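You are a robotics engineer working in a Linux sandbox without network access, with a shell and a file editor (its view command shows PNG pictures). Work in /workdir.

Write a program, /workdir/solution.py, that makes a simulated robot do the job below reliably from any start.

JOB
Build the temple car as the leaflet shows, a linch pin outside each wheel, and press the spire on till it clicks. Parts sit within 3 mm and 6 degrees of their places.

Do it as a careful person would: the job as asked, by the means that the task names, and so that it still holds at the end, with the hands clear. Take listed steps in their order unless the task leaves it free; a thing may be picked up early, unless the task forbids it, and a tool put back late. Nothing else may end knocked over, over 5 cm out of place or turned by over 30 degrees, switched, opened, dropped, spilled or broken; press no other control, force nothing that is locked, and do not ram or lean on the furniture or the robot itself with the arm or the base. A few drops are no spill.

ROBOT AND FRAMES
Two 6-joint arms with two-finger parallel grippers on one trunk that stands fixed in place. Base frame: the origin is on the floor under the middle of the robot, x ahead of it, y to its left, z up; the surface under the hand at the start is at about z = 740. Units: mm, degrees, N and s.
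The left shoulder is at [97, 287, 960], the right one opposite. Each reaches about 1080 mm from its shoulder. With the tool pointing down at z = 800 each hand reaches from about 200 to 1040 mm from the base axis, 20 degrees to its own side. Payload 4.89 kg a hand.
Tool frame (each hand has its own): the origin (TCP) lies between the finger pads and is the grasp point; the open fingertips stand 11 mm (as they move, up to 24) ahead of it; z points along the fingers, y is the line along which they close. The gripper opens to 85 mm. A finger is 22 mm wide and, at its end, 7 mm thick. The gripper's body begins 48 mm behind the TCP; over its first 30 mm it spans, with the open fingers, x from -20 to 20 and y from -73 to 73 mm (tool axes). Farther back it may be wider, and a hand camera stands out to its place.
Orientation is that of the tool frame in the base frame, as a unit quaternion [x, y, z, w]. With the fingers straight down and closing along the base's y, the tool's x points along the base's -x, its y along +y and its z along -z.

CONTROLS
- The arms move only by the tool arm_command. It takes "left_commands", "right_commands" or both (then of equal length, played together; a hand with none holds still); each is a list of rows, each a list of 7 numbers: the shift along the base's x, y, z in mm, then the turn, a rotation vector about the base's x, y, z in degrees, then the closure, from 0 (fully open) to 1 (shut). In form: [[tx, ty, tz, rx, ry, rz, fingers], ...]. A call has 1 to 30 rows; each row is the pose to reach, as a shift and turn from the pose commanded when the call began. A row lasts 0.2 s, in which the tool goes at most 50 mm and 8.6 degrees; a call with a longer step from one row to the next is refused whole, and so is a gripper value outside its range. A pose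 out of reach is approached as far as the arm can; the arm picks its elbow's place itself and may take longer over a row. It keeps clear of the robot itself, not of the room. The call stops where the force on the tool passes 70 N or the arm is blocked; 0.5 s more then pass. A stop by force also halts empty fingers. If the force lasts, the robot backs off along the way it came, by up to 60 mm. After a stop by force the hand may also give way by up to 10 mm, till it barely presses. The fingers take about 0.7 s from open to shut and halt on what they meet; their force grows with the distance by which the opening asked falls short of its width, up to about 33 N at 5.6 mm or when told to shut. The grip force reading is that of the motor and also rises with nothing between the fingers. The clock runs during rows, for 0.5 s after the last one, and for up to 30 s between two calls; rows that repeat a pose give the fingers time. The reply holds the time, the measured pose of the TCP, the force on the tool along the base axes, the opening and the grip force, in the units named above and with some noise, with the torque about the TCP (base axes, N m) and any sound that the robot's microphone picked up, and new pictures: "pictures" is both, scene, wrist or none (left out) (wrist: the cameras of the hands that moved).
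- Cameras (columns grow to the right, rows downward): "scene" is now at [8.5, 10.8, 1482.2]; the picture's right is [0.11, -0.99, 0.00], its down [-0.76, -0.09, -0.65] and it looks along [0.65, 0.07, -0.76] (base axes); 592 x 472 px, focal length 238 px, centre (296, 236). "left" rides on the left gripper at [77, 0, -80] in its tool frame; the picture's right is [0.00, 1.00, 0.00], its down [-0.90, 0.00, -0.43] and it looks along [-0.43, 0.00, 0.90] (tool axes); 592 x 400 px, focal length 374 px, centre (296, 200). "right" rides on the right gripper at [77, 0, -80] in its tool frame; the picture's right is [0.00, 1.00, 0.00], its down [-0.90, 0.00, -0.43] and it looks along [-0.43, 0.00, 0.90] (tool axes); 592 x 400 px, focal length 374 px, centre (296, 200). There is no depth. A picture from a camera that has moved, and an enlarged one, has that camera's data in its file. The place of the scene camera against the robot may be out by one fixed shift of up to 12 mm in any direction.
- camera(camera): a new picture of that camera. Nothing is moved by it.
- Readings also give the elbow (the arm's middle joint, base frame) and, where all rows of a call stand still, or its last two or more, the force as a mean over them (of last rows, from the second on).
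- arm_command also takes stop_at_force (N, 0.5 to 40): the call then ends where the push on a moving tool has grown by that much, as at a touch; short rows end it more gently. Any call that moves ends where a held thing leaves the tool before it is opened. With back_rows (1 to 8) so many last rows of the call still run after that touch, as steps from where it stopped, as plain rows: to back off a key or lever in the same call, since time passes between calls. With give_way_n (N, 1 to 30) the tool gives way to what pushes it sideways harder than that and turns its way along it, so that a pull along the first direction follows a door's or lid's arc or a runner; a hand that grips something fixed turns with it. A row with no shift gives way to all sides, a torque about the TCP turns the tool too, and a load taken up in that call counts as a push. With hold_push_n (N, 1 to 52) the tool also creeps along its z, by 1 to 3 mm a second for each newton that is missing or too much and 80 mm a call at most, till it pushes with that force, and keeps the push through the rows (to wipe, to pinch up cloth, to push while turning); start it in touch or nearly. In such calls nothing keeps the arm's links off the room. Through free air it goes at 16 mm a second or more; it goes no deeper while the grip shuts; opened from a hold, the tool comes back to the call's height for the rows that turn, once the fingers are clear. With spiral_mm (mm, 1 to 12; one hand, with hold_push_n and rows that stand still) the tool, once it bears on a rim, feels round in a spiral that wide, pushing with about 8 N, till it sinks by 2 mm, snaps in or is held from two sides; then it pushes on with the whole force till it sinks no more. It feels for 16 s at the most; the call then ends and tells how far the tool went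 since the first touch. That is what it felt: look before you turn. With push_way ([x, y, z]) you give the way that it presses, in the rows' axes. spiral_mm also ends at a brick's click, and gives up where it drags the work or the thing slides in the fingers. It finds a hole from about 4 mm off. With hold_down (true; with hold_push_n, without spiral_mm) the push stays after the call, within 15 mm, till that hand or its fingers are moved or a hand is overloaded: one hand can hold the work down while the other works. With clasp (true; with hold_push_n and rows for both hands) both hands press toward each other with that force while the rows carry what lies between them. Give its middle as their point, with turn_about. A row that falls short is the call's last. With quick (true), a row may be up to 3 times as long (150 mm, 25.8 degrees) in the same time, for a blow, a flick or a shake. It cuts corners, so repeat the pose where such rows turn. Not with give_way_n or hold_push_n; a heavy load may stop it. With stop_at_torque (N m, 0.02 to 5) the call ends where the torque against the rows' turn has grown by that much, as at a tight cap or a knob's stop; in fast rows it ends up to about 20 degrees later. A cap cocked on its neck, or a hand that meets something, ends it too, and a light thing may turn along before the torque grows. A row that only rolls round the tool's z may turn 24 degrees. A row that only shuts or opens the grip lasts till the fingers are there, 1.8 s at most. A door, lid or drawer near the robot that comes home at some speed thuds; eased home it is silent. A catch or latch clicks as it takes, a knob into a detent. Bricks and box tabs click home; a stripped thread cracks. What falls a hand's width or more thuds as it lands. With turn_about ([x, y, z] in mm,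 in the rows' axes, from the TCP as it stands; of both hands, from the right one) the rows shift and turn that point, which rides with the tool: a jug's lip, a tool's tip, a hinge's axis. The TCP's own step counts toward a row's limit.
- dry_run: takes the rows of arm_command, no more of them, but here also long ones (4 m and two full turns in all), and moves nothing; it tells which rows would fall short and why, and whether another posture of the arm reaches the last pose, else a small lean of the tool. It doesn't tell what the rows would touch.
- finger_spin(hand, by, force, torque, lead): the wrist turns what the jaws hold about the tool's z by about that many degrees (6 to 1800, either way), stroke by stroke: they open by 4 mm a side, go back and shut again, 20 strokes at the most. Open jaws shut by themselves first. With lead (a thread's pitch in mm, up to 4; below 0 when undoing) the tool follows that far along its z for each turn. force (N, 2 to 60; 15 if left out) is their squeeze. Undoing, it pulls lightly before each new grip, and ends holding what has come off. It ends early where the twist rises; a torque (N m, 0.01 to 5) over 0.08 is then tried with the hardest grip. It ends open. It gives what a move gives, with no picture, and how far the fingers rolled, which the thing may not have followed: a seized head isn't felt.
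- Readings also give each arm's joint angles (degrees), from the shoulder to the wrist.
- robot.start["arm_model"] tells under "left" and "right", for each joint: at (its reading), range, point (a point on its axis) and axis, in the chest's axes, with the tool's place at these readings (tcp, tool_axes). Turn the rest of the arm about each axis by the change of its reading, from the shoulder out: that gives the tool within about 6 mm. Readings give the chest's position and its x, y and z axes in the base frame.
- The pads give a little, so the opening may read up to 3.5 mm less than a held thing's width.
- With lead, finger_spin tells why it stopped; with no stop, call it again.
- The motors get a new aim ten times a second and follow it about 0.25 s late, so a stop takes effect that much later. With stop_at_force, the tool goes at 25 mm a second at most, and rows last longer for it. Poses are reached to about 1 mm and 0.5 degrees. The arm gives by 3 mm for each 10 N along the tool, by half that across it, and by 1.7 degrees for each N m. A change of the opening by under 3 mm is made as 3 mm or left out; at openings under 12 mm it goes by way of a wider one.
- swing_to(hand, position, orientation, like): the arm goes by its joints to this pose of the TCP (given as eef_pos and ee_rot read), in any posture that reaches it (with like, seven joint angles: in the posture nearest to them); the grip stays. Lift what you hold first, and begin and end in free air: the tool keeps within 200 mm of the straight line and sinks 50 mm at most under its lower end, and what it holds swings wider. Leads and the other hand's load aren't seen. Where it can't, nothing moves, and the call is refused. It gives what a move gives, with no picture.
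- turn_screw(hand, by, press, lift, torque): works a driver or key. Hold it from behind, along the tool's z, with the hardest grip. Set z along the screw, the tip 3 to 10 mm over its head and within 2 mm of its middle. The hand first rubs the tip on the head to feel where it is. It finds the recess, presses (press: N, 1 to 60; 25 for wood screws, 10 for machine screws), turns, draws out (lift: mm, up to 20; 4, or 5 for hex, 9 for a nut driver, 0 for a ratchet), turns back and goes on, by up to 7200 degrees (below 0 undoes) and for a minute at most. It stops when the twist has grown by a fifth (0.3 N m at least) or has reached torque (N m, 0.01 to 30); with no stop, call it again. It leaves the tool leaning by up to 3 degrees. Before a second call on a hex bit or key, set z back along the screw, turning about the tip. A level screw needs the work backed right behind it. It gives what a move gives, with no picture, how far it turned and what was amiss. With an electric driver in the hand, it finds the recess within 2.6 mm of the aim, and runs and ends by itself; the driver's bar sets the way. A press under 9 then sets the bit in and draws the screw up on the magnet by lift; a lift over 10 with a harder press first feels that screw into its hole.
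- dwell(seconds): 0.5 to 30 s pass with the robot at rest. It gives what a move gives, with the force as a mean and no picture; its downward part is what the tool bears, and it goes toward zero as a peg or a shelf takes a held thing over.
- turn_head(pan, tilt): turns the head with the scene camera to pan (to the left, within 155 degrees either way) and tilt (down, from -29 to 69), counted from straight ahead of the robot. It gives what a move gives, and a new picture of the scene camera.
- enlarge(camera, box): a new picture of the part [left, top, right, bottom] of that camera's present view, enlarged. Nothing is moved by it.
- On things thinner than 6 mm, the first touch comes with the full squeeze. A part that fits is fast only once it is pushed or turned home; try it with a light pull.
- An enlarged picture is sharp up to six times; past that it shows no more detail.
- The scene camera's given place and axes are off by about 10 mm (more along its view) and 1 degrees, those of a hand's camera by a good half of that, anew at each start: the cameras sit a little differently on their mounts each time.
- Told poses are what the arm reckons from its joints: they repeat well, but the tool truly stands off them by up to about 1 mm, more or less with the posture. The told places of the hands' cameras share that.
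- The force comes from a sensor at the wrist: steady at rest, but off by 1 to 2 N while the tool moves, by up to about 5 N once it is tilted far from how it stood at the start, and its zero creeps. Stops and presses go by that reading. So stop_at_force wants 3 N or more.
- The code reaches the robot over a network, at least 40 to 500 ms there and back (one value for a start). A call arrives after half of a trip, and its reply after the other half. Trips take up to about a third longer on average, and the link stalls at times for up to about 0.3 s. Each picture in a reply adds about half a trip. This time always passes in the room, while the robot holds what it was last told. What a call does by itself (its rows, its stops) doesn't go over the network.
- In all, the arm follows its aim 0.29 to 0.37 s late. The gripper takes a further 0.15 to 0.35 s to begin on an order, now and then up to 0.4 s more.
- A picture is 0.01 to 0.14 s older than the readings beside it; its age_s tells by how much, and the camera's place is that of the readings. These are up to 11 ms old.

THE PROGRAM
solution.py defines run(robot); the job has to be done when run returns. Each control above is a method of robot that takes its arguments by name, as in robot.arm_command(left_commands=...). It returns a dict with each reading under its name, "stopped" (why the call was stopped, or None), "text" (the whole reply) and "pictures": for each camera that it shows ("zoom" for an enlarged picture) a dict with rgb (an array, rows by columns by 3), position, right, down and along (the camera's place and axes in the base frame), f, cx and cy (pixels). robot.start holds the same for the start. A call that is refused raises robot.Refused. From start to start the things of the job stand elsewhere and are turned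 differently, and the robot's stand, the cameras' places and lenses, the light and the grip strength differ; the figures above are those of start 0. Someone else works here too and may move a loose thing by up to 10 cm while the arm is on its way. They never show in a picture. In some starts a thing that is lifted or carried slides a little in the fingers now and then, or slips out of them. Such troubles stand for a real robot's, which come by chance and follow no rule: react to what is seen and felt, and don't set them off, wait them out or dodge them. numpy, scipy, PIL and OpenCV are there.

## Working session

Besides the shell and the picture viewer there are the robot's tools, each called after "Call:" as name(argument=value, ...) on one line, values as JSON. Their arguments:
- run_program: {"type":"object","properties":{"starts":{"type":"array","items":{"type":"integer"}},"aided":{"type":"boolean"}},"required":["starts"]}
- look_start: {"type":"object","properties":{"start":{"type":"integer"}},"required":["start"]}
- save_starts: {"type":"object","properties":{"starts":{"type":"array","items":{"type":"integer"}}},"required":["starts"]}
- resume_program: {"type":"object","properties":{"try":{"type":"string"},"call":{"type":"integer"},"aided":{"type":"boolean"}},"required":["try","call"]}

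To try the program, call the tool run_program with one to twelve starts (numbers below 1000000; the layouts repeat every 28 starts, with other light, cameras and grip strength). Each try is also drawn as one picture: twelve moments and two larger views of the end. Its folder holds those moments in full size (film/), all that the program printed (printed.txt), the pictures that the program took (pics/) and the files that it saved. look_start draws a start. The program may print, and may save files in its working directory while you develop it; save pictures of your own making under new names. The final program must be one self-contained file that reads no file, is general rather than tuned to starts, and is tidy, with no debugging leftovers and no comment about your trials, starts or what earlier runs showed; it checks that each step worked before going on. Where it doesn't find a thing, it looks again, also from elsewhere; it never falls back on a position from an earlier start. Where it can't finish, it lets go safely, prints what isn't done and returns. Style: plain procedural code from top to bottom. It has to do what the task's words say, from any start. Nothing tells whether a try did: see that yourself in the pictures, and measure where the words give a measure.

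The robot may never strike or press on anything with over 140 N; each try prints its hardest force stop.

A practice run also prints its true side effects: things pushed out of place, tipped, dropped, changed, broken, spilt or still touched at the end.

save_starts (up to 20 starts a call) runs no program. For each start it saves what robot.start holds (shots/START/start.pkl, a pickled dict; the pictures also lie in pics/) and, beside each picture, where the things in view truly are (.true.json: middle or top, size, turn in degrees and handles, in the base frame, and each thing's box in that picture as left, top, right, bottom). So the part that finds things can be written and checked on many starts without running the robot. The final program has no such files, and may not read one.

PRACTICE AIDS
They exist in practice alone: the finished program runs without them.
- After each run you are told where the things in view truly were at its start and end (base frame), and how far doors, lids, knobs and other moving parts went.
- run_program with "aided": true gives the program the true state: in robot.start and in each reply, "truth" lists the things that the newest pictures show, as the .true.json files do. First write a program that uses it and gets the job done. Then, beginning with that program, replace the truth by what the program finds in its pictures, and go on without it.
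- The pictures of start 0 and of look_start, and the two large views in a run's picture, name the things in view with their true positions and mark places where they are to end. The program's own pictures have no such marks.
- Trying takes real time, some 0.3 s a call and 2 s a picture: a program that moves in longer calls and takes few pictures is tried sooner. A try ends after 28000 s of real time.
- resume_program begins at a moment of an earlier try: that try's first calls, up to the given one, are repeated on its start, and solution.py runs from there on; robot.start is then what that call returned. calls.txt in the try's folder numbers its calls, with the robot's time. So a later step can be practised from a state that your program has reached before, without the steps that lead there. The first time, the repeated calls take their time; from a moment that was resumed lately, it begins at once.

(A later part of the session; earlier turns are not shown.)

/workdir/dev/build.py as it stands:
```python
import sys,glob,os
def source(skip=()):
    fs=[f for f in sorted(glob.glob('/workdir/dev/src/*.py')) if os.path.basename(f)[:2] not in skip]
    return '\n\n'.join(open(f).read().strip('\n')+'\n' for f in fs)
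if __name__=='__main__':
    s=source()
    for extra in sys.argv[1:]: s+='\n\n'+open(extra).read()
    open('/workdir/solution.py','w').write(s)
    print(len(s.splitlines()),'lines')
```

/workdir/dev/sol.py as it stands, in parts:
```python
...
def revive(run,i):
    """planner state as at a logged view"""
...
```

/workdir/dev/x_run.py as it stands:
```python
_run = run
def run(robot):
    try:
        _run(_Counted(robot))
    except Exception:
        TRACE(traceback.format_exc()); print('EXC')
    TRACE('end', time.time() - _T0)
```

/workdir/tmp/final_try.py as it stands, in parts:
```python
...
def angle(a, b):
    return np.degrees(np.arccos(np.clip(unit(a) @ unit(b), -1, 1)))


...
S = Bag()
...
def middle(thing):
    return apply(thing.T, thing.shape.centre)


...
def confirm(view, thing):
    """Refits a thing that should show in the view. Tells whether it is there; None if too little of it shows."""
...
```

```bash
cd /workdir/dev; export OMP_NUM_THREADS=1; cat > /tmp/a.py <<'EOF'
import sol
from sol import *
import numpy as np
for idx in (144,146,148):
    v = sol.revive('030_start121', idx)
    g = [t for t in S.things if t.name=='green tier'][0]
    r = confirm(v, g)
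    tr = [(t['centre'],t['tilt']) for t in v.truth if 'green' in t['name']]
    print(idx, r, middle(g).round(1), round(angle(g.T[:3,2], Z),1), g.share, tr)
EOF
python3 - < /tmp/a.py 2>&1 | tail -20; python3 final.py /workdir/tmp/final_try.py
```

```text
144 True [ 616.  -261.4  762.5] 14.2 0.8671586715867159 [([616.0, -261.0, 763.0], 14)]
146 True [ 616.5 -260.4  762. ] 13.8 0.8618181818181818 [([616.0, -260.0, 763.0], 14)]
148 True [ 616.6 -259.6  761.7] 13.5 0.8472727272727273 [([616.0, -260.0, 763.0], 14)]
unused local find_leaflet score
unused local seek_car score
UNDEFINED lathe place
shadows match_edges aside
shadows vantage aside
shadows survey aside
shadows shove_from aside
shadows sight_car aside
shadows insert aside
shadows locate aside
shadows mount aside
attributes never read set()
2786 lines
```

```bash
cd /workdir/dev; export OMP_NUM_THREADS=1; python3 fake.py 018_start34,018_start35 0.0 1 2>&1 | tail -8; python3 build.py x_trace.py x_run.py; rm -rf ../tmp/src_031; cp -r src ../tmp/src_031; grep -n "truth" ../solution.py; df -h /workdir | tail -1
```

```text
018_start34 1  831s robot 301 calls 78s cpu | move aside:wheel; slid:True; move aside:wheel; move aside:pin*2; shove:pin; move aside:pin; move aside:spire; The temple car is built and its spire has clicked.
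018_start35 1  735s robot 268 calls 82s cpu | move aside:wheel; slid:True; move aside:pin*2; The temple car is built and its spire has clicked.
2854 lines
2832:    d.update(hand=hand, png=cv2.imencode('.webp', np.ascontiguousarray(view.rgb), [cv2.IMWRITE_WEBP_QUALITY, 101])[1], truth=S.readings.get('truth'), clock=S.readings['clock'], width=width_of(hand) if hand in HANDS else None,
/dev/vda        252G  9.2G   72G  12% /
```

Call:
run_program(starts=[122,123,124,125,140,141,142,143,144,145,146,147], aided=true)

```text
start 122: the program ran to its end; ended at 1341 s after 491 calls; force stops 0; side effects: none; picture: runs/031_start122/film.png
truly, at the start (base frame, mm): car body middle [710.0, -21.0, 779.0], turned 80.0 degrees; car wheel middle [629.0, 345.0, 768.0], turned -27.0 degrees; linch pin middle [722.0, 313.0, 746.0], turned 142.0 degrees; car pillar middle [530.0, 230.0, 787.0], turned -90.0 degrees; car wheel middle [861.0, 212.0, 768.0], turned -130.0 degrees; linch pin middle [786.0, 137.0, 746.0], turned 77.0 degrees; car pillar middle [590.0, 230.0, 787.0], turned -90.0 degrees; car wheel middle [670.0, -172.0, 768.0], turned 14.0 degrees; linch pin middle [921.0, -335.0, 746.0], turned -150.0 degrees; car pillar middle [530.0, -330.0, 787.0], turned -90.0 degrees; car wheel middle [540.0, -29.0, 768.0], turned -91.0 degrees; linch pin middle [529.0, -77.0, 746.0], turned 135.0 degrees; car pillar middle [590.0, -330.0, 787.0], turned -90.0 degrees; little brass urn middle [714.0, 123.0, 765.0], turned -51.0 degrees; car canopy middle [827.0, 344.0, 795.0], turned 37.0 degrees; green roof tier middle [788.0, -448.0, 752.0], turned -3.0 degrees
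truly, at the end (base frame, mm): car body middle [651.0, -78.0, 779.0], turned 80.0 degrees; car wheel middle [706.0, -30.0, 771.0], turned -100.0 degrees; linch pin middle [619.0, 5.0, 777.0], turned -10.0 degrees; car pillar middle [625.0, -43.0, 853.0], turned -115.0 degrees; car wheel middle [615.0, -14.0, 771.0], turned -100.0 degrees; car wheel middle [596.0, -126.0, 771.0], turned 78.0 degrees; car pillar middle [615.0, -103.0, 853.0], turned -70.0 degrees; car wheel middle [686.0, -141.0, 771.0], turned -100.0 degrees; little brass urn middle [651.0, -78.0, 831.0], turned -58.0 degrees; car canopy middle [651.0, -79.0, 943.0], turned -10.0 degrees; green roof tier middle [651.0, -79.0, 927.0], turned 35.0 degrees; red roof tier middle [651.0, -79.0, 951.0], turned -14.0 degrees; yellow roof tier middle [651.0, -78.0, 975.0], turned 142.0 degrees; brass spire middle [651.0, -79.0, 1010.0], turned 51.0 degrees
Setback: the fingers shut to 24 mm on the urn
Setback: the urn cannot be got at where it lies
The temple car is built and its spire has clicked.

start 123: the program ran to its end; ended at 1148 s after 484 calls; force stops 0; side effects: none; picture: runs/031_start123/film.png
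truly, at the start (base frame, mm): car body middle [664.0, -62.0, 779.0], turned 93.0 degrees; car wheel middle [793.0, 62.0, 768.0], turned 23.0 degrees; linch pin middle [734.0, -204.0, 746.0], turned 84.0 degrees; car pillar middle [580.0, 230.0, 787.0], turned -90.0 degrees; car wheel middle [617.0, 99.0, 768.0], turned -34.0 degrees; linch pin middle [637.0, 379.0, 746.0], turned -105.0 degrees; car pillar middle [640.0, 230.0, 787.0], turned -90.0 degrees; car wheel middle [770.0, -381.0, 768.0], turned -135.0 degrees; linch pin middle [590.0, -402.0, 746.0], turned -12.0 degrees; car pillar middle [580.0, -330.0, 787.0], turned -90.0 degrees; car wheel middle [644.0, -239.0, 769.0], turned 86.0 degrees; linch pin middle [805.0, -6.0, 746.0], turned 178.0 degrees; car pillar middle [640.0, -330.0, 787.0], turned -90.0 degrees; little brass urn middle [702.0, 76.0, 765.0], turned 159.0 degrees; car canopy middle [836.0, 306.0, 795.0], turned -14.0 degrees; green roof tier middle [743.0, -506.0, 752.0], turned -73.0 degrees
truly, at the end (base frame, mm): car body middle [684.0, -83.0, 779.0], turned 81.0 degrees; car wheel middle [738.0, -34.0, 771.0], turned -99.0 degrees; car wheel middle [648.0, -20.0, 771.0], turned -99.0 degrees; linch pin middle [742.0, -15.0, 777.0], turned -84.0 degrees; car pillar middle [659.0, -47.0, 853.0], turned -99.0 degrees; car wheel middle [630.0, -131.0, 771.0], turned -99.0 degrees; car wheel middle [720.0, -146.0, 771.0], turned 81.0 degrees; car pillar middle [648.0, -108.0, 853.0], turned -69.0 degrees; little brass urn middle [685.0, -83.0, 831.0], turned 149.0 degrees; car canopy middle [684.0, -83.0, 943.0], turned -9.0 degrees; green roof tier middle [684.0, -83.0, 927.0], turned -39.0 degrees; red roof tier middle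 [684.0, -83.0, 951.0], turned -22.0 degrees; yellow roof tier middle [684.0, -83.0, 975.0], turned -168.0 degrees; brass spire middle [684.0, -83.0, 1010.0], turned -25.0 degrees
Setback: stopped in row 14 (left hand): the held thing left the tool; the commanded pose is now the measured one
Setback: stopped in row 7 (left hand): the held thing left the tool; the commanded pose is now the measured one
Setback: stopped in row 9 (right hand): the held thing left the tool; the commanded pose is now the measured one
The temple car is built and its spire has clicked.

start 124: the program ran to its end; ended at 1422 s after 517 calls; force stops 0; side effects: none; picture: runs/031_start124/film.png
truly, at the start (base frame, mm): car body middle [706.0, -109.0, 779.0], turned -85.0 degrees; car wheel middle [603.0, 27.0, 768.0], turned -80.0 degrees; linch pin middle [784.0, 89.0, 746.0], turned 37.0 degrees; car pillar middle [530.0, 180.0, 787.0], turned -90.0 degrees; car wheel middle [737.0, 27.0, 768.0], turned 94.0 degrees; linch pin middle [539.0, 21.0, 746.0], turned 32.0 degrees; car pillar middle [590.0, 180.0, 787.0], turned -90.0 degrees; car wheel middle [644.0, -327.0, 768.0], turned 85.0 degrees; linch pin middle [764.0, -245.0, 746.0], turned -176.0 degrees; car pillar middle [530.0, -380.0, 787.0], turned -90.0 degrees; car wheel middle [533.0, -231.0, 768.0], turned -81.0 degrees; linch pin middle [584.0, -455.0, 746.0], turned 81.0 degrees; car pillar middle [590.0, -380.0, 787.0], turned -90.0 degrees; little brass urn middle [540.0, -171.0, 765.0], turned -6.0 degrees; car canopy middle [705.0, 283.0, 795.0], turned 175.0 degrees; green roof tier middle [779.0, -408.0, 752.0], turned 85.0 degrees
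truly, at the end (base frame, mm): car body middle [668.0, -130.0, 779.0], turned -86.0 degrees; car wheel middle [618.0, -78.0, 771.0], turned -86.0 degrees; linch pin middle [628.0, -209.0, 777.0], turned -11.0 degrees; car pillar middle [640.0, -163.0, 853.0], turned -115.0 degrees; car wheel middle [627.0, -191.0, 771.0], turned 94.0 degrees; linch pin middle [617.0, -59.0, 777.0], turned 97.0 degrees; car pillar middle [635.0, -102.0, 853.0], turned -100.0 degrees; car wheel middle [709.0, -70.0, 771.0], turned -86.0 degrees; car pillar middle [697.0, -97.0, 853.0], turned -55.0 degrees; car wheel middle [718.0, -183.0, 771.0], turned -86.0 degrees; linch pin middle [707.0, -51.0, 777.0], turned 97.0 degrees; little brass urn middle [668.0, -130.0, 831.0], turned -1.0 degrees; car canopy middle [669.0, -131.0, 943.0], turned -176.0 degrees; green roof tier middle [670.0, -131.0, 927.0], turned 106.0 degrees; red roof tier middle [669.0, -131.0, 951.0], turned -34.0 degrees; yellow roof tier middle [669.0, -131.0, 975.0], turned -158.0 degrees
Setback: stopped in row 7 (left hand): the held thing left the tool; the commanded pose is now the measured one
Setback: stopped in row 4 (right hand): the held thing left the tool; the commanded pose is now the measured one
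Setback: stopped in row 5 (right hand): the held thing left the tool; the commanded pose is now the measured one
The temple car is built and its spire has clicked.

start 125: the program ran to its end; ended at 1029 s after 427 calls; force stops 0; side effects: none; picture: runs/031_start125/film.png
truly, at the start (base frame, mm): car body middle [619.0, -16.0, 779.0], turned -92.0 degrees; car wheel middle [636.0, 177.0, 768.0], turned 167.0 degrees; linch pin middle [569.0, 431.0, 746.0], turned 120.0 degrees; car pillar middle [480.0, 280.0, 787.0], turned -90.0 degrees; car wheel middle [531.0, 157.0, 768.0], turned -100.0 degrees; linch pin middle [497.0, -20.0, 746.0], turned -158.0 degrees; car pillar middle [540.0, 280.0, 787.0], turned -90.0 degrees; car wheel middle [559.0, -344.0, 768.0], turned 106.0 degrees; linch pin middle [486.0, -96.0, 746.0], turned -28.0 degrees; car pillar middle [480.0, -280.0, 787.0], turned -90.0 degrees; car wheel middle [615.0, -469.0, 768.0], turned 61.0 degrees; linch pin middle [795.0, -402.0, 746.0], turned -31.0 degrees; car pillar middle [540.0, -280.0, 787.0], turned -90.0 degrees; little brass urn middle [664.0, 339.0, 765.0], turned -141.0 degrees; car canopy middle [838.0, 360.0, 795.0], turned 92.0 degrees; green roof tier middle [679.0, -328.0, 752.0], turned 152.0 degrees
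truly, at the end (base frame, mm): car body middle [619.0, -16.0, 779.0], turned -92.0 degrees; car wheel middle [667.0, 39.0, 771.0], turned 88.0 degrees; car pillar middle [589.0, 15.0, 853.0], turned -106.0 degrees; car wheel middle [571.0, -71.0, 771.0], turned -92.0 degrees; linch pin middle [662.0, -94.0, 777.0], turned -76.0 degrees; car pillar middle [587.0, -47.0, 853.0], turned -107.0 degrees; car wheel middle [575.0, 41.0, 771.0], turned -92.0 degrees; linch pin middle [570.0, -91.0, 777.0], turned -90.0 degrees; car pillar middle [652.0, 13.0, 853.0], turned -62.0 degrees; car wheel middle [663.0, -75.0, 771.0], turned 88.0 degrees; car pillar middle [650.0, -49.0, 853.0], turned -62.0 degrees; little brass urn middle [620.0, -15.0, 831.0], turned -172.0 degrees; car canopy middle [620.0, -17.0, 943.0], turned -2.0 degrees; green roof tier middle [620.0, -17.0, 927.0], turned 178.0 degrees; red roof tier middle [620.0, -17.0, 951.0], turned -53.0 degrees; yellow roof tier middle [620.0, -17.0, 975.0], turned -40.0 degrees
The temple car is built and its spire has clicked.

start 140: the program ran to its end; ended at 1133 s after 482 calls; force stops 0; side effects: none; picture: runs/031_start140/film.png
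truly, at the start (base frame, mm): car body middle [580.0, 43.0, 779.0], turned -176.0 degrees; car wheel middle [802.0, 184.0, 768.0], turned -12.0 degrees; linch pin middle [761.0, 5.0, 746.0], turned 79.0 degrees; car pillar middle [530.0, 280.0, 787.0], turned -90.0 degrees; car wheel middle [524.0, 353.0, 768.0], turned 70.0 degrees; linch pin middle [690.0, 182.0, 746.0], turned 90.0 degrees; car pillar middle [590.0, 280.0, 787.0], turned -90.0 degrees; car wheel middle [713.0, -99.0, 768.0], turned 6.0 degrees; linch pin middle [737.0, 74.0, 746.0], turned -85.0 degrees; car pillar middle [530.0, -280.0, 787.0], turned -90.0 degrees; car wheel middle [683.0, -389.0, 768.0], turned -53.0 degrees; linch pin middle [768.0, -247.0, 746.0], turned -3.0 degrees; car pillar middle [590.0, -280.0, 787.0], turned -90.0 degrees; little brass urn middle [663.0, -175.0, 765.0], turned 16.0 degrees; car canopy middle [832.0, 407.0, 795.0], turned -59.0 degrees; green roof tier middle [806.0, -343.0, 752.0], turned 169.0 degrees
truly, at the end (base frame, mm): car body middle [639.0, 41.0, 779.0], turned -176.0 degrees; car wheel middle [586.0, -9.0, 771.0], turned 4.0 degrees; linch pin middle [567.0, -11.0, 777.0], turned 80.0 degrees; car pillar middle [673.0, 13.0, 853.0], turned -101.0 degrees; car wheel middle [579.0, 83.0, 771.0], turned 4.0 degrees; car pillar middle [606.0, 70.0, 853.0], turned -115.0 degrees; car wheel middle [699.0, 0.0, 771.0], turned -176.0 degrees; linch pin middle [560.0, 81.0, 777.0], turned 80.0 degrees; linch pin middle [718.0, 2.0, 777.0], turned -100.0 degrees; car pillar middle [610.0, 8.0, 853.0], turned -70.0 degrees; little brass urn middle [640.0, 42.0, 831.0], turned 36.0 degrees; car canopy middle [640.0, 42.0, 943.0], turned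 -85.0 degrees; green roof tier middle [641.0, 42.0, 927.0], turned -156.0 degrees; red roof tier middle [640.0, 41.0, 951.0], turned -115.0 degrees; yellow roof tier middle [640.0, 42.0, 975.0], turned 104.0 degrees; brass spire middle [640.0, 42.0, 1010.0], turned -100.0 degrees
The temple car is built and its spire has clicked.

start 141: the program ran to its end; ended at 1114 s after 490 calls; force stops 0; side effects: none; picture: runs/031_start141/film.png
truly, at the start (base frame, mm): car body middle [669.0, 11.0, 779.0], turned -92.0 degrees; car wheel middle [656.0, 377.0, 768.0], turned -11.0 degrees; linch pin middle [631.0, -108.0, 746.0], turned 111.0 degrees; car pillar middle [530.0, 280.0, 787.0], turned -90.0 degrees; car wheel middle [696.0, 188.0, 768.0], turned -80.0 degrees; linch pin middle [493.0, 135.0, 746.0], turned -72.0 degrees; car pillar middle [590.0, 280.0, 787.0], turned -90.0 degrees; car wheel middle [539.0, -131.0, 768.0], turned -118.0 degrees; linch pin middle [650.0, -284.0, 746.0], turned -43.0 degrees; car pillar middle [530.0, -280.0, 787.0], turned -90.0 degrees; car wheel middle [489.0, 55.0, 768.0], turned 13.0 degrees; linch pin middle [824.0, 4.0, 746.0], turned -28.0 degrees; car pillar middle [590.0, -280.0, 787.0], turned -90.0 degrees; little brass urn middle [818.0, 171.0, 765.0], turned -13.0 degrees; car canopy middle [802.0, 410.0, 795.0], turned -88.0 degrees; green roof tier middle [611.0, -427.0, 752.0], turned -105.0 degrees
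truly, at the end (base frame, mm): car body middle [669.0, 11.0, 779.0], turned -92.0 degrees; car wheel middle [621.0, -43.0, 771.0], turned 88.0 degrees; car pillar middle [699.0, -21.0, 853.0], turned -122.0 degrees; car wheel middle [713.0, -47.0, 771.0], turned -92.0 degrees; linch pin middle [712.0, -65.0, 777.0], turned 88.0 degrees; car pillar middle [639.0, 43.0, 853.0], turned -107.0 degrees; car wheel middle [625.0, 69.0, 771.0], turned -92.0 degrees; linch pin middle [620.0, -63.0, 777.0], turned 178.0 degrees; car pillar middle [701.0, 41.0, 853.0], turned -77.0 degrees; car wheel middle [717.0, 66.0, 771.0], turned 89.0 degrees; car pillar middle [637.0, -18.0, 853.0], turned -92.0 degrees; little brass urn middle [669.0, 11.0, 831.0], turned -30.0 degrees; car canopy middle [669.0, 11.0, 943.0], turned -92.0 degrees; green roof tier middle [669.0, 11.0, 927.0], turned -61.0 degrees; red roof tier middle [669.0, 11.0, 951.0], turned -55.0 degrees; yellow roof tier middle [669.0, 11.0, 975.0], turned -29.0 degrees
Setback: stopped in row 6 (left hand): the held thing left the tool; the commanded pose is now the measured one
Setback: stopped in row 7 (right hand): the held thing left the tool; the commanded pose is now the measured one
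Setback: stopped in row 7 (left hand): the held thing left the tool; the commanded pose is now the measured one
Setback: stopped in row 11 (left hand): the held thing left the tool; the commanded pose is now the measured one
The temple car is built and its spire has clicked.

start 142: the program ran to its end; ended at 1120 s after 474 calls; force stops 0; side effects: none; picture: runs/031_start142/film.png
truly, at the start (base frame, mm): car body middle [735.0, 12.0, 779.0], turned -19.0 degrees; car wheel middle [750.0, 167.0, 769.0], turned 11.0 degrees; linch pin middle [567.0, 42.0, 746.0], turned 58.0 degrees; car pillar middle [630.0, 280.0, 787.0], turned -90.0 degrees; car wheel middle [903.0, 153.0, 768.0], turned 142.0 degrees; car pillar middle [690.0, 280.0, 787.0], turned -90.0 degrees; car wheel middle [810.0, -182.0, 768.0], turned -91.0 degrees; linch pin middle [911.0, -69.0, 746.0], turned -20.0 degrees; car pillar middle [630.0, -280.0, 787.0], turned -90.0 degrees; car wheel middle [636.0, -233.0, 768.0], turned 103.0 degrees; linch pin middle [758.0, -284.0, 746.0], turned -67.0 degrees; car pillar middle [690.0, -280.0, 787.0], turned -90.0 degrees; little brass urn middle [808.0, 171.0, 765.0], turned 95.0 degrees; car canopy middle [812.0, 305.0, 795.0], turned 127.0 degrees; green roof tier middle [878.0, -301.0, 752.0], turned 174.0 degrees; red roof tier middle [676.0, 405.0, 752.0], turned 112.0 degrees
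truly, at the end (base frame, mm): car body middle [736.0, 31.0, 779.0], turned -42.0 degrees; car wheel middle [662.0, 36.0, 771.0], turned -42.0 degrees; linch pin middle [761.0, -54.0, 777.0], turned -135.0 degrees; car pillar middle [734.0, 75.0, 853.0], turned -102.0 degrees; car wheel middle [724.0, 104.0, 771.0], turned 138.0 degrees; linch pin middle [648.0, 48.0, 777.0], turned -41.0 degrees; car pillar middle [692.0, 29.0, 853.0], turned -102.0 degrees; car wheel middle [746.0, -41.0, 771.0], turned -42.0 degrees; linch pin middle [711.0, 117.0, 777.0], turned -56.0 degrees; car pillar middle [738.0, -13.0, 853.0], turned -26.0 degrees; car canopy middle [735.0, 30.0, 943.0], turned 138.0 degrees; green roof tier middle [735.0, 31.0, 927.0], turned -170.0 degrees; red roof tier middle [735.0, 31.0, 951.0], turned 86.0 degrees; yellow roof tier middle [735.0, 30.0, 975.0], turned 117.0 degrees; brass spire middle [735.0, 30.0, 1010.0], turned -28.0 degrees
Setback: stopped in row 6 (right hand): the held thing left the tool; the commanded pose is now the measured one
Setback: stopped in row 5 (right hand): the held thing left the tool; the commanded pose is now the measured one
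The temple car is built and its spire has clicked.

start 143: the program ran to its end; ended at 1511 s after 513 calls; force stops 0; side effects: none; picture: runs/031_start143/film.png
truly, at the start (base frame, mm): car body middle [673.0, 74.0, 779.0], turned 179.0 degrees; car wheel middle [525.0, 390.0, 768.0], turned -105.0 degrees; linch pin middle [729.0, -45.0, 746.0], turned 160.0 degrees; car pillar middle [530.0, 330.0, 787.0], turned -90.0 degrees; car wheel middle [790.0, 188.0, 768.0], turned -87.0 degrees; linch pin middle [540.0, 142.0, 746.0], turned -148.0 degrees; car pillar middle [590.0, 330.0, 787.0], turned -90.0 degrees; car wheel middle [770.0, -222.0, 768.0], turned -76.0 degrees; linch pin middle [676.0, -157.0, 746.0], turned -1.0 degrees; car pillar middle [530.0, -230.0, 787.0], turned -90.0 degrees; car wheel middle [674.0, -397.0, 768.0], turned 9.0 degrees; linch pin middle [634.0, -92.0, 746.0], turned -69.0 degrees; car pillar middle [590.0, -230.0, 787.0], turned -90.0 degrees; little brass urn middle [724.0, 245.0, 766.0], turned 48.0 degrees; car canopy middle [880.0, 424.0, 795.0], turned 7.0 degrees; green roof tier middle [803.0, -327.0, 752.0], turned 48.0 degrees
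truly, at the end (base frame, mm): car body middle [594.0, 34.0, 779.0], turned 179.0 degrees; car wheel middle [650.0, -13.0, 771.0], turned 179.0 degrees; linch pin middle [519.0, 81.0, 777.0], turned 1.0 degrees; car wheel middle [651.0, 79.0, 771.0], turned 179.0 degrees; linch pin middle [518.0, -11.0, 777.0], turned 104.0 degrees; car pillar middle [563.0, 3.0, 853.0], turned -121.0 degrees; car wheel middle [537.0, -11.0, 771.0], turned -1.0 degrees; linch pin middle [669.0, -13.0, 777.0], turned 164.0 degrees; car pillar middle [564.0, 65.0, 853.0], turned -76.0 degrees; car wheel middle [538.0, 80.0, 771.0], turned -1.0 degrees; car pillar middle [625.0, 3.0, 853.0], turned -76.0 degrees; little brass urn middle [595.0, 34.0, 831.0], turned 30.0 degrees; car canopy middle [595.0, 33.0, 943.0], turned 0.0 degrees; green roof tier middle [596.0, 33.0, 927.0], turned 78.0 degrees; red roof tier middle [595.0, 33.0, 951.0], turned -83.0 degrees; yellow roof tier middle [596.0, 33.0, 975.0], turned 109.0 degrees
Setback: the urn cannot be got at where it lies
Setback: the urn cannot be got at where it lies
Setback: the urn cannot be got at where it lies
The temple car is built and its spire has clicked.

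start 144: the program ran to its end; ended at 1192 s after 501 calls; force stops 0; side effects: none; picture: runs/031_start144/film.png
truly, at the start (base frame, mm): car body middle [633.0, 36.0, 779.0], turned -7.0 degrees; car wheel middle [532.0, 301.0, 768.0], turned -62.0 degrees; linch pin middle [503.0, 9.0, 746.0], turned -125.0 degrees; car pillar middle [530.0, 230.0, 787.0], turned -90.0 degrees; car wheel middle [780.0, -54.0, 768.0], turned -133.0 degrees; linch pin middle [747.0, 226.0, 746.0], turned 69.0 degrees; car pillar middle [590.0, 230.0, 787.0], turned -90.0 degrees; car wheel middle [695.0, -362.0, 768.0], turned -101.0 degrees; linch pin middle [619.0, -421.0, 746.0], turned 52.0 degrees; car pillar middle [530.0, -330.0, 787.0], turned -90.0 degrees; car wheel middle [660.0, -171.0, 768.0], turned 161.0 degrees; linch pin middle [544.0, -92.0, 746.0], turned 14.0 degrees; car pillar middle [590.0, -330.0, 787.0], turned -90.0 degrees; little brass urn middle [491.0, -57.0, 765.0], turned 32.0 degrees; car canopy middle [662.0, 375.0, 795.0], turned -34.0 degrees; green roof tier middle [869.0, -353.0, 752.0], turned -75.0 degrees
truly, at the end (base frame, mm): car body middle [653.0, -4.0, 779.0], turned -7.0 degrees; linch pin middle [723.0, -59.0, 777.0], turned -173.0 degrees; car pillar middle [618.0, -30.0, 853.0], turned -112.0 degrees; car wheel middle [591.0, -42.0, 771.0], turned 173.0 degrees; linch pin middle [584.0, 51.0, 777.0], turned 52.0 degrees; car wheel middle [603.0, 49.0, 771.0], turned -7.0 degrees; linch pin middle [572.0, -40.0, 777.0], turned 86.0 degrees; car pillar middle [626.0, 31.0, 853.0], turned -67.0 degrees; car wheel middle [704.0, -57.0, 771.0], turned 173.0 degrees; car pillar middle [680.0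, -38.0, 853.0], turned -67.0 degrees; little brass urn middle [653.0, -4.0, 831.0], turned 25.0 degrees; car canopy middle [654.0, -4.0, 943.0], turned -97.0 degrees; green roof tier middle [654.0, -4.0, 927.0], turned -52.0 degrees; red roof tier middle [654.0, -4.0, 951.0], turned 53.0 degrees; yellow roof tier middle [654.0, -3.0, 975.0], turned 70.0 degrees; brass spire middle [654.0, -4.0, 1010.0], turned 143.0 degrees
Setback: stopped in row 13 (left hand): the held thing left the tool; the commanded pose is now the measured one
Setback: stopped in row 5 (right hand): the held thing left the tool; the commanded pose is now the measured one
The temple car is built and its spire has clicked.

start 145: the program ran to its end; ended at 1233 s after 493 calls; force stops 0; side effects: none; picture: runs/031_start145/film.png
truly, at the start (base frame, mm): car body middle [735.0, -25.0, 779.0], turned 10.0 degrees; car wheel middle [593.0, 168.0, 768.0], turned -35.0 degrees; linch pin middle [814.0, 227.0, 746.0], turned -92.0 degrees; car pillar middle [630.0, 230.0, 787.0], turned -90.0 degrees; car wheel middle [891.0, 217.0, 768.0], turned 21.0 degrees; linch pin middle [712.0, 285.0, 746.0], turned 47.0 degrees; car pillar middle [690.0, 230.0, 787.0], turned -90.0 degrees; car wheel middle [641.0, -208.0, 768.0], turned 106.0 degrees; linch pin middle [666.0, -385.0, 746.0], turned 119.0 degrees; car pillar middle [630.0, -330.0, 787.0], turned -90.0 degrees; car wheel middle [917.0, -487.0, 768.0], turned 58.0 degrees; linch pin middle [918.0, -391.0, 746.0], turned -163.0 degrees; car pillar middle [690.0, -330.0, 787.0], turned -90.0 degrees; little brass urn middle [598.0, -42.0, 765.0], turned 83.0 degrees; car canopy middle [925.0, 316.0,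 795.0], turned 86.0 degrees; green roof tier middle [788.0, -352.0, 752.0], turned 136.0 degrees
truly, at the end (base frame, mm): car body middle [734.0, -44.0, 779.0], turned -1.0 degrees; linch pin middle [657.0, -88.0, 777.0], turned 89.0 degrees; car pillar middle [703.0, -75.0, 853.0], turned -106.0 degrees; car pillar middle [705.0, -12.0, 853.0], turned -107.0 degrees; car wheel middle [677.0, -89.0, 771.0], turned 179.0 degrees; linch pin middle [809.0, -91.0, 777.0], turned -106.0 degrees; car pillar middle [765.0, -76.0, 853.0], turned -77.0 degrees; car wheel middle [680.0, 4.0, 771.0], turned -1.0 degrees; linch pin middle [660.0, 3.0, 777.0], turned -179.0 degrees; little brass urn middle [735.0, -43.0, 831.0], turned 130.0 degrees; car canopy middle [736.0, -44.0, 943.0], turned 89.0 degrees; green roof tier middle [736.0, -44.0, 927.0], turned 165.0 degrees; red roof tier middle [736.0, -44.0, 951.0], turned -122.0 degrees; yellow roof tier middle [736.0, -43.0, 975.0], turned -165.0 degrees; brass spire middle [736.0, -44.0, 1010.0], turned -151.0 degrees
Setback: the spire cannot be got at where it lies
Setback: the spire cannot be got at where it lies
Setback: the spire cannot be got at where it lies
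The temple car is built and its spire has clicked.

start 146: the program ran to its end; ended at 1509 s after 634 calls; force stops 0; side effects: none; picture: runs/031_start146/film.png
truly, at the start (base frame, mm): car body middle [841.0, -94.0, 779.0], turned 13.0 degrees; car wheel middle [691.0, -140.0, 768.0], turned -127.0 degrees; linch pin middle [836.0, 47.0, 746.0], turned -152.0 degrees; car pillar middle [680.0, 180.0, 787.0], turned -90.0 degrees; car wheel middle [726.0, 96.0, 769.0], turned -58.0 degrees; linch pin middle [987.0, -7.0, 746.0], turned -47.0 degrees; car pillar middle [740.0, 180.0, 787.0], turned -90.0 degrees; car wheel middle [696.0, -606.0, 768.0], turned 122.0 degrees; linch pin middle [827.0, -334.0, 746.0], turned 117.0 degrees; car pillar middle [680.0, -380.0, 787.0], turned -90.0 degrees; car wheel middle [1007.0, -79.0, 768.0], turned -3.0 degrees; linch pin middle [809.0, -487.0, 746.0], turned -103.0 degrees; car pillar middle [740.0, -380.0, 787.0], turned -90.0 degrees; little brass urn middle [652.0, -42.0, 765.0], turned 113.0 degrees; car canopy middle [932.0, 225.0, 795.0], turned -95.0 degrees; green roof tier middle [960.0, -436.0, 752.0], turned -115.0 degrees
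truly, at the end (base frame, mm): car body middle [800.0, -132.0, 779.0], turned -34.0 degrees; car wheel middle [780.0, -62.0, 771.0], turned -34.0 degrees; linch pin middle [889.0, -137.0, 777.0], turned -20.0 degrees; car pillar middle [757.0, -140.0, 853.0], turned 11.0 degrees; car wheel middle [728.0, -138.0, 771.0], turned 146.0 degrees; car pillar middle [792.0, -89.0, 853.0], turned -64.0 degrees; linch pin middle [763.0, -51.0, 777.0], turned -106.0 degrees; car pillar middle [808.0, -175.0, 853.0], turned -80.0 degrees; little brass urn middle [800.0, -132.0, 831.0], turned 99.0 degrees; car canopy middle [801.0, -132.0, 943.0], turned -125.0 degrees; green roof tier middle [801.0, -132.0, 927.0], turned -104.0 degrees; red roof tier middle [801.0, -132.0, 951.0], turned -110.0 degrees; yellow roof tier middle [801.0, -132.0, 975.0], turned -151.0 degrees; brass spire middle [801.0, -132.0, 1010.0], turned -111.0 degrees
Setback: stopped in row 7 (right hand): the held thing left the tool; the commanded pose is now the measured one
Setback: stopped in row 7 (right hand): the held thing left the tool; the commanded pose is now the measured one
Setback: stopped in row 5 (left hand): the held thing left the tool; the commanded pose is now the measured one
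Setback: stopped in row 11 (left hand): the held thing left the tool; the commanded pose is now the measured one
Setback: stopped in row 4 (right hand): the held thing left the tool; the commanded pose is now the measured one
The temple car is built and its spire has clicked.

start 147: the program ran to its end; ended at 1097 s after 461 calls; force stops 0; side effects: none; picture: runs/031_start147/film.png
truly, at the start (base frame, mm): car body middle [702.0, -5.0, 779.0], turned 90.0 degrees; car wheel middle [487.0, -179.0, 768.0], turned -147.0 degrees; linch pin middle [633.0, 229.0, 746.0], turned 13.0 degrees; car pillar middle [530.0, 180.0, 787.0], turned -90.0 degrees; car wheel middle [827.0, 336.0, 768.0], turned 97.0 degrees; linch pin middle [589.0, 33.0, 746.0], turned -123.0 degrees; car pillar middle [590.0, 180.0, 787.0], turned -90.0 degrees; car wheel middle [534.0, -29.0, 768.0], turned -30.0 degrees; linch pin middle [746.0, -176.0, 746.0], turned 111.0 degrees; car pillar middle [530.0, -380.0, 787.0], turned -90.0 degrees; car wheel middle [610.0, -192.0, 768.0], turned -53.0 degrees; linch pin middle [704.0, -347.0, 746.0], turned 63.0 degrees; car pillar middle [590.0, -380.0, 787.0], turned -90.0 degrees; little brass urn middle [530.0, -248.0, 765.0], turned -21.0 degrees; car canopy middle [782.0, 214.0, 795.0], turned -30.0 degrees; green roof tier middle [532.0, -527.0, 752.0], turned 99.0 degrees
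truly, at the end (base frame, mm): car body middle [661.0, -83.0, 779.0], turned 78.0 degrees; car wheel middle [605.0, -129.0, 771.0], turned -102.0 degrees; car pillar middle [637.0, -47.0, 853.0], turned -57.0 degrees; car wheel middle [628.0, -18.0, 771.0], turned 78.0 degrees; linch pin middle [600.0, -147.0, 777.0], turned 153.0 degrees; car wheel middle [718.0, -37.0, 771.0], turned -102.0 degrees; linch pin middle [690.0, -167.0, 777.0], turned -178.0 degrees; car wheel middle [694.0, -148.0, 771.0], turned 79.0 degrees; car pillar middle [625.0, -108.0, 853.0], turned -57.0 degrees; little brass urn middle [661.0, -82.0, 831.0], turned -3.0 degrees; car canopy middle [661.0, -84.0, 943.0], turned -12.0 degrees; green roof tier middle [661.0, -84.0, 927.0], turned 148.0 degrees; red roof tier middle [661.0, -83.0, 951.0], turned 161.0 degrees; yellow roof tier middle [662.0, -84.0, 975.0], turned 88.0 degrees; brass spire middle [661.0, -84.0, 1010.0], turned -57.0 degrees
The temple car is built and its spire has clicked.
```

```bash
cd /workdir/dev; cat lf.sh; for s in 122 143 145; do echo "=== $s"; grep -n -E "TROUBLE|move aside|shove|site|slide|pick .*(urn|spire)|load .*(urn|spire)|put down|confirm (urn|spire)|-> (urn|spire)|perched" ../runs/031_start$s/log.txt | cut -c1-190 | tail -n 42; done
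```

```text
#!/bin/bash
# filtered log: lf.sh RUN [from clock] [to clock]
grep -v -E -e 'score [0-9]+ for' -e ' -> ' -e confirm -e '^  [a-z]' -e ' cal ' -e ' car (body|canopy) ' -e '== step' -e ' seek ' -e ' leaflet ' -e ' survey' /workdir/runs/$1/log.txt | awk -v a=${2:-0} -v b=${3:-99999} '$1+0>=a && $1+0<=b' | sed -e 's/  */ /g' | cut -c1-${W:-125}
=== 122
87: 120.2 c47 v22 -> urn
92: 120.2 c47 v22 -> spire
151: 120.2 c47 v22 site (array([0., 0., 0.]), 0.0, np.float64(1.0), False, ['urn'])
152: 120.2 c47 v22 move aside urn [714. 123. 765.] 2
155: 149.7 c50 v23 confirm urn [714.4 123.7 765.3] moved [ 0.5  0.9 -0. ] agree 0.95 share 0.75 55
158: 149.7 c50 v23 pick left urn [714.4 123.7 765.3] mount gap 11.51 open 42.5 yaw 180.0 slant 0.0
159: 159.7 c53 v23 TROUBLE the fingers shut to 24 mm on the urn 
163: 165.8 c56 v24 site (array([-0.12, -0.46, -0.2 ]), 0.017862163918728982, np.float64(-5.0), False, [])
178: 213.5 c74 v30 confirm spire [ 702.1 -264.4  752.8] moved [ 0.2  1.1 -0. ] agree 0.88 share 0.85 106
205: 279.1 c102 v39 move aside urn [714. 124. 765.] 2
208: 286.4 c104 v40 confirm urn [714.4 123.7 765.3] moved [0. 0. 0.] agree -1.0 share 0.0 53
215: 286.4 c104 v40 -> urn
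219: 286.4 c104 v40 move aside urn [709.  66. 765.] 0
220: 286.4 c104 v40 TROUBLE the urn cannot be got at where it lies 
224: 319.4 c106 v41 site (array([-60., -60.,   0.]), 0.0, np.float64(2.065685424949238), False, [])
230: 358.5 c119 v44 site (array([0., 0., 0.]), 0.0, np.float64(0.0), False, [])
286: 594.8 c204 v72 move aside pin [529. -76. 746.] 2
289: 613.1 c210 v74 put down pin [625.  282.5 745.8]
307: 703.8 c243 v84 move aside pin [785. 136. 746.] 1
310: 715.0 c246 v85 confirm urn [709.3  66.  765.3] moved [ 0.4 -0.2  0. ] agree 0.91 share 0.91 34
313: 725.1 c250 v86 put down pin [787.5   80.28 746.1 ]
319: 742.3 c259 v89 confirm urn [708.5  65.9 765.3] moved [-0.8 -0.1 -0. ] agree 0.94 share 1.0 26
330: 805.4 c283 v97 confirm urn [709.7  66.6 765.3] moved [ 1.3  0.7 -0. ] agree 0.86 share 0.65 54
331: 805.4 c283 v97 pick right urn [709.7  66.6 765.3] mount gap 40.0 open 42.5 yaw 90.0 slant 0.0
332: 816.2 c287 v98 load right right urn share 0.66 88 moved [ 0.37 -0.15 -0.14] [ 0.04 -0.55  0.01] w 31.3
335: 824.0 c291 v100 load right right urn share 0.52 88 moved [-0.86  0.05  0.43] [0.05 0.08 0.  ] w 31.3
473:1175.8 c435 v154 move aside spire [ 702. -264.  753.] 1
475:1183.9 c437 v155 confirm spire [ 701.8 -264.7  752.8] moved [-0.3 -0.3 -0. ] agree 0.86 share 0.82 126
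477:1183.9 c437 v155 pick right spire [ 701.8 -264.7  752.8] spare gap 21.95 open 35 yaw -171.79 slant 5.0
478:1195.1 c441 v156 load right right spire share 0.6 102 moved [-0.66 -0.28  0.62] [ 0.    0.92 -2.22] w 23.6
479:1195.1 c441 v156 put down spire [577.21 300.63 750.75]
480:1207.0 c444 v157 load right right spire share 0.77 107 moved [-0.22  0.13  0.77] [-0.01 -1.75  0.52] w 23.6
481:1216.6 c449 v158 confirm spire [564.2 321.6 752.8] moved [-0.4  1.2 -0. ] agree 0.85 share 0.85 123
484:1226.8 c452 v159 confirm spire [564.6 321.3 752.8] moved [ 0.4 -0.3 -0. ] agree 0.89 share 0.92 131
486:1226.8 c452 v159 pick left spire [564.6 321.3 752.8] give gap 35.61 open 33 yaw 122.58 slant 5.0
487:1237.7 c456 v160 load left left spire share 0.89 111 moved [ 0.2  -0.04  0.58] [-0.    0.59 -0.46] w 20.4
489:1244.2 c458 v161 load left left spire share 0.89 111 moved [-0.01  0.02  0.02] [ 0.   -0.01 -0.26] w 20.4
490:1251.7 c460 v162 load left right spire share 0.78 55 moved [-0.86  0.27  0.06] [-0.   -0.25 -0.13] w 20.4
491:1262.4 c465 v163 load right right spire share 0.55 76 moved [-0.54 -0.08  0.25] [ 0.24  0.09 -0.01] w 24.0
495:1273.8 c470 v165 load right right spire share 0.5 64 moved [-0.16  0.04  0.34] [ 0.03 -0.04 -0.  ] w 24.0
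=== 143
383: 764.9 c275 v94 TROUBLE the urn cannot be got at where it lies 
387: 797.0 c277 v95 site (array([0., 0., 0.]), 0.0, np.float64(0.0), False, [])
389: 797.0 c277 v95 move aside spire [732. 256. 753.] 1
390: 797.0 c277 v95 move aside urn [724. 245. 766.] 2
391: 797.0 c277 v95 move aside spire [732. 256. 753.] 1
392: 797.0 c277 v95 move aside urn [724. 245. 766.] 2
393: 797.0 c277 v95 TROUBLE the urn cannot be got at where it lies 
397: 829.1 c279 v96 site (array([0., 0., 0.]), 0.0, np.float64(0.0), False, [])
399: 829.1 c279 v96 move aside spire [732. 256. 753.] 1
400: 829.1 c279 v96 move aside urn [724. 245. 766.] 1
402: 870.9 c283 v97 confirm urn [724.4 245.5 765.5] moved [0.3 0.6 0. ] agree 0.87 share 0.94 84
403: 870.9 c283 v97 shove left urn [724.11 244.87 765.5 ] [-30.41  30.41   0.  ]
407: 887.4 c290 v98 confirm spire [729.4 258.  753. ] moved [-2.9  2.5  0. ] agree 0.91 share 0.53 108
408: 887.4 c290 v98 confirm urn [693.6 276.7 765.5] moved [0. 0. 0.] agree -0.65 share 0.0 90
414: 891.0 c292 v99 confirm spire [728.8 261.7 753. ] moved [-0.6  3.7  0. ] agree 0.43 share 0.21 73
422: 894.1 c294 v100 confirm spire [732.7 258.8 753. ] moved [3.3 0.8 0. ] agree 0.75 share 0.0 18
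472: 913.3 c299 v108 -> urn
485: 913.3 c299 v108 -> spire
525: 913.3 c299 v108 move aside urn [725. 245. 766.] 1
528: 950.3 c302 v109 confirm urn [728.2 242.6 765.5] moved [ 2.9 -2.3  0. ] agree 0.95 share 0.71 41
530: 950.3 c302 v109 move aside urn [728. 243. 766.] 1
533: 962.7 c304 v110 confirm urn [725.9 243.8 765.5] moved [-2.4  1.2  0. ] agree 0.92 share 0.85 46
535: 962.7 c304 v110 move aside urn [726. 244. 766.] 1
538: 974.6 c306 v111 confirm urn [728.3 242.7 765.5] moved [ 2.4 -1.2  0. ] agree 0.94 share 0.63 43
540: 974.6 c306 v111 move aside urn [728. 243. 766.] 1
543: 987.1 c308 v112 confirm urn [725.9 244.  765.5] moved [-2.4  1.3 -0. ] agree 0.94 share 0.78 46
545: 987.1 c308 v112 move aside urn [726. 244. 766.] 1
548: 998.4 c310 v113 confirm urn [725.7 243.9 765.5] moved [-0.2 -0.   0. ] agree 0.93 share 0.84 44
549: 998.4 c310 v113 shove right urn [725.91 243.98 765.5 ] [ -0. -43.   0.]
552:1015.1 c317 v114 confirm urn [726.9 209.2 765.5] moved [1.2 8.1 0. ] agree 0.91 share 0.88 59
556:1026.9 c320 v115 confirm urn [726.1 210.2 765.5] moved [-0.8  1.  -0. ] agree 0.93 share 0.84 58
557:1026.9 c320 v115 pick left urn [726.1 210.2 765.5] mount gap 10.56 open 42.5 yaw -150.0 slant 0.0
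558:1037.3 c324 v116 load left left urn share 0.78 86 moved [ 0.87 -0.04  0.18] [-0.07 -0.2   0.  ] w 30.7
561:1044.8 c328 v118 load left left urn share 0.52 86 moved [-1.18  0.09  0.52] [-0.08 -2.07 -0.05] w 30.7
700:1383.8 c462 v168 confirm spire [ 529.1 -388.6  753. ] moved [ 0.3  0.5 -0. ] agree 0.8 share 0.95 105
713:1417.4 c477 v173 confirm spire [ 529.5 -389.6  753. ] moved [ 0.4 -1.1 -0. ] agree 0.89 share 0.83 146
714:1417.4 c477 v173 pick right spire [ 529.5 -389.6  753. ] give gap 40.0 open 33 yaw -152.01 slant 5.0
715:1426.8 c481 v174 load right right spire share 0.8 80 moved [0.06 0.24 0.47] [-0.   -0.45 -0.4 ] w 20.5
717:1432.5 c483 v175 load right right spire share 0.73 81 moved [ 0.01 -0.07  0.05] [0.   0.24 0.28] w 20.5
718:1437.8 c485 v176 load right left spire share 0.81 42 moved [0.17 0.29 1.  ] [ 0.    0.06 -0.82] w 20.5
719:1449.0 c490 v177 load left left spire share 0.48 86 moved [-0.05  0.   -0.39] [-0.22  0.41  0.03] w 24.1
723:1460.6 c495 v179 load left left spire share 0.51 81 moved [-0.3   0.03  0.28] [ 0.04  0.24 -0.01] w 24.1
=== 145
529: 973.9 c429 v150 move aside spire [ 716. -212.  753.] 2
530: 973.9 c429 v150 move aside spire [ 715. -227.  763.] 2
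531: 973.9 c429 v150 TROUBLE the spire cannot be got at where it lies 
536: 993.0 c431 v151 site (array([0., 0., 0.]), 0.0, np.float64(0.0), False, [])
538: 993.0 c431 v151 move aside spire [ 716. -212.  753.] 2
539: 993.0 c431 v151 move aside spire [ 715. -227.  763.] 2
540: 993.0 c431 v151 move aside spire [ 716. -212.  753.] 2
541: 993.0 c431 v151 move aside spire [ 715. -227.  763.] 2
542: 993.0 c431 v151 TROUBLE the spire cannot be got at where it lies 
547:1010.5 c433 v152 site (array([0., 0., 0.]), 0.0, np.float64(0.0), False, [])
549:1010.5 c433 v152 move aside spire [ 716. -212.  753.] 2
550:1010.5 c433 v152 move aside spire [ 715. -227.  763.] 2
551:1010.5 c433 v152 move aside spire [ 716. -212.  753.] 2
552:1010.5 c433 v152 move aside spire [ 715. -227.  763.] 2
553:1010.5 c433 v152 TROUBLE the spire cannot be got at where it lies 
558:1026.7 c435 v153 site (array([0., 0., 0.]), 0.0, np.float64(0.0), False, [])
560:1026.7 c435 v153 move aside spire [ 716. -212.  753.] 2
561:1026.7 c435 v153 move aside spire [ 715. -227.  763.] 1
563:1054.2 c437 v154 confirm spire [ 715.9 -225.4  762.8] moved [ 0.7  1.5 -0. ] agree 0.82 share 0.43 21
564:1054.2 c437 v154 confirm spire [ 715.1 -212.5  752.8] moved [-0.5 -0.2 -0. ] agree 0.83 share 0.81 80
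575:1054.2 c437 v154 move aside spire [ 715. -213.  753.] 2
576:1054.2 c437 v154 move aside spire [ 716. -225.  763.] 1
578:1082.5 c440 v155 confirm spire [ 708.5 -221.   762.8] moved [-7.4  4.5 -0. ] agree 0.64 share 0.52 48
579:1082.5 c440 v155 confirm spire [ 715.4 -212.6  752.8] moved [ 0.2 -0.1 -0. ] agree 0.89 share 0.88 67
583:1082.5 c440 v155 move aside spire [ 715. -213.  753.] 2
584:1082.5 c440 v155 move aside spire [ 708. -221.  763.] 1
586:1108.2 c442 v156 confirm spire [ 712.1 -223.2  762.8] moved [ 3.6 -2.3 -0. ] agree 0.84 share 0.52 29
587:1108.2 c442 v156 confirm spire [ 715.3 -212.5  752.8] moved [-0.   0.2 -0. ] agree 0.87 share 0.89 88
593:1108.2 c442 v156 move aside spire [ 715. -212.  753.] 2
596:1120.4 c444 v157 confirm spire [ 710.3 -228.6  762.8] moved [-1.8 -5.4 -0. ] agree 0.48 share 0.58 12
600:1120.4 c444 v157 pick right spire [ 715.3 -212.5  752.8] spare gap 5.06 open 35 yaw -107.58 slant 10.0
601:1130.2 c448 v158 load right right spire share 0.48 130 moved [ 3.01 -0.33  2.96] [-0.04 -0.41  2.54] w 24.0
602:1130.2 c448 v158 put down spire [ 762.7  -359.33  750.81]
603:1134.0 c450 v159 load right right spire share 0.43 145 moved [ 0.61  0.05 -0.74] [ 0.   -0.74 -0.04] w 24.0
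604:1141.8 c455 v160 confirm spire [ 776.9 -336.9  752.8] moved [ 1.9  3.2 -0. ] agree 0.82 share 0.91 111
607:1144.4 c457 v161 confirm spire [ 776.7 -337.5  752.8] moved [-0.3 -0.6 -0. ] agree 0.8 share 0.83 145
608:1144.4 c457 v161 pick right spire [ 776.7 -337.5  752.8] give gap 30.35 open 33 yaw -120.21 slant 5.0
609:1153.5 c461 v162 load right right spire share 0.7 73 moved [-1.06  0.28  0.38] [-0.   -0.35 -0.22] w 20.5
611:1163.6 c464 v163 load right right spire share 0.68 73 moved [ 0.48  0.17 -0.52] [ 0.   -0.2  -0.69] w 20.5
612:1167.3 c466 v164 load right left spire share 0.87 46 moved [-0.3  -0.51  0.8 ] [-0.   -0.36 -0.31] w 20.5
613:1176.6 c471 v165 load left left spire share 0.63 73 moved [-0.3  -0.06  0.1 ] [ 0.57  0.65 -0.1 ] w 24.0
617:1189.4 c476 v167 load left left spire share 0.54 61 moved [-0.09 -0.    0.  ] [ 0.11  0.32 -0.03] w 24.0
```

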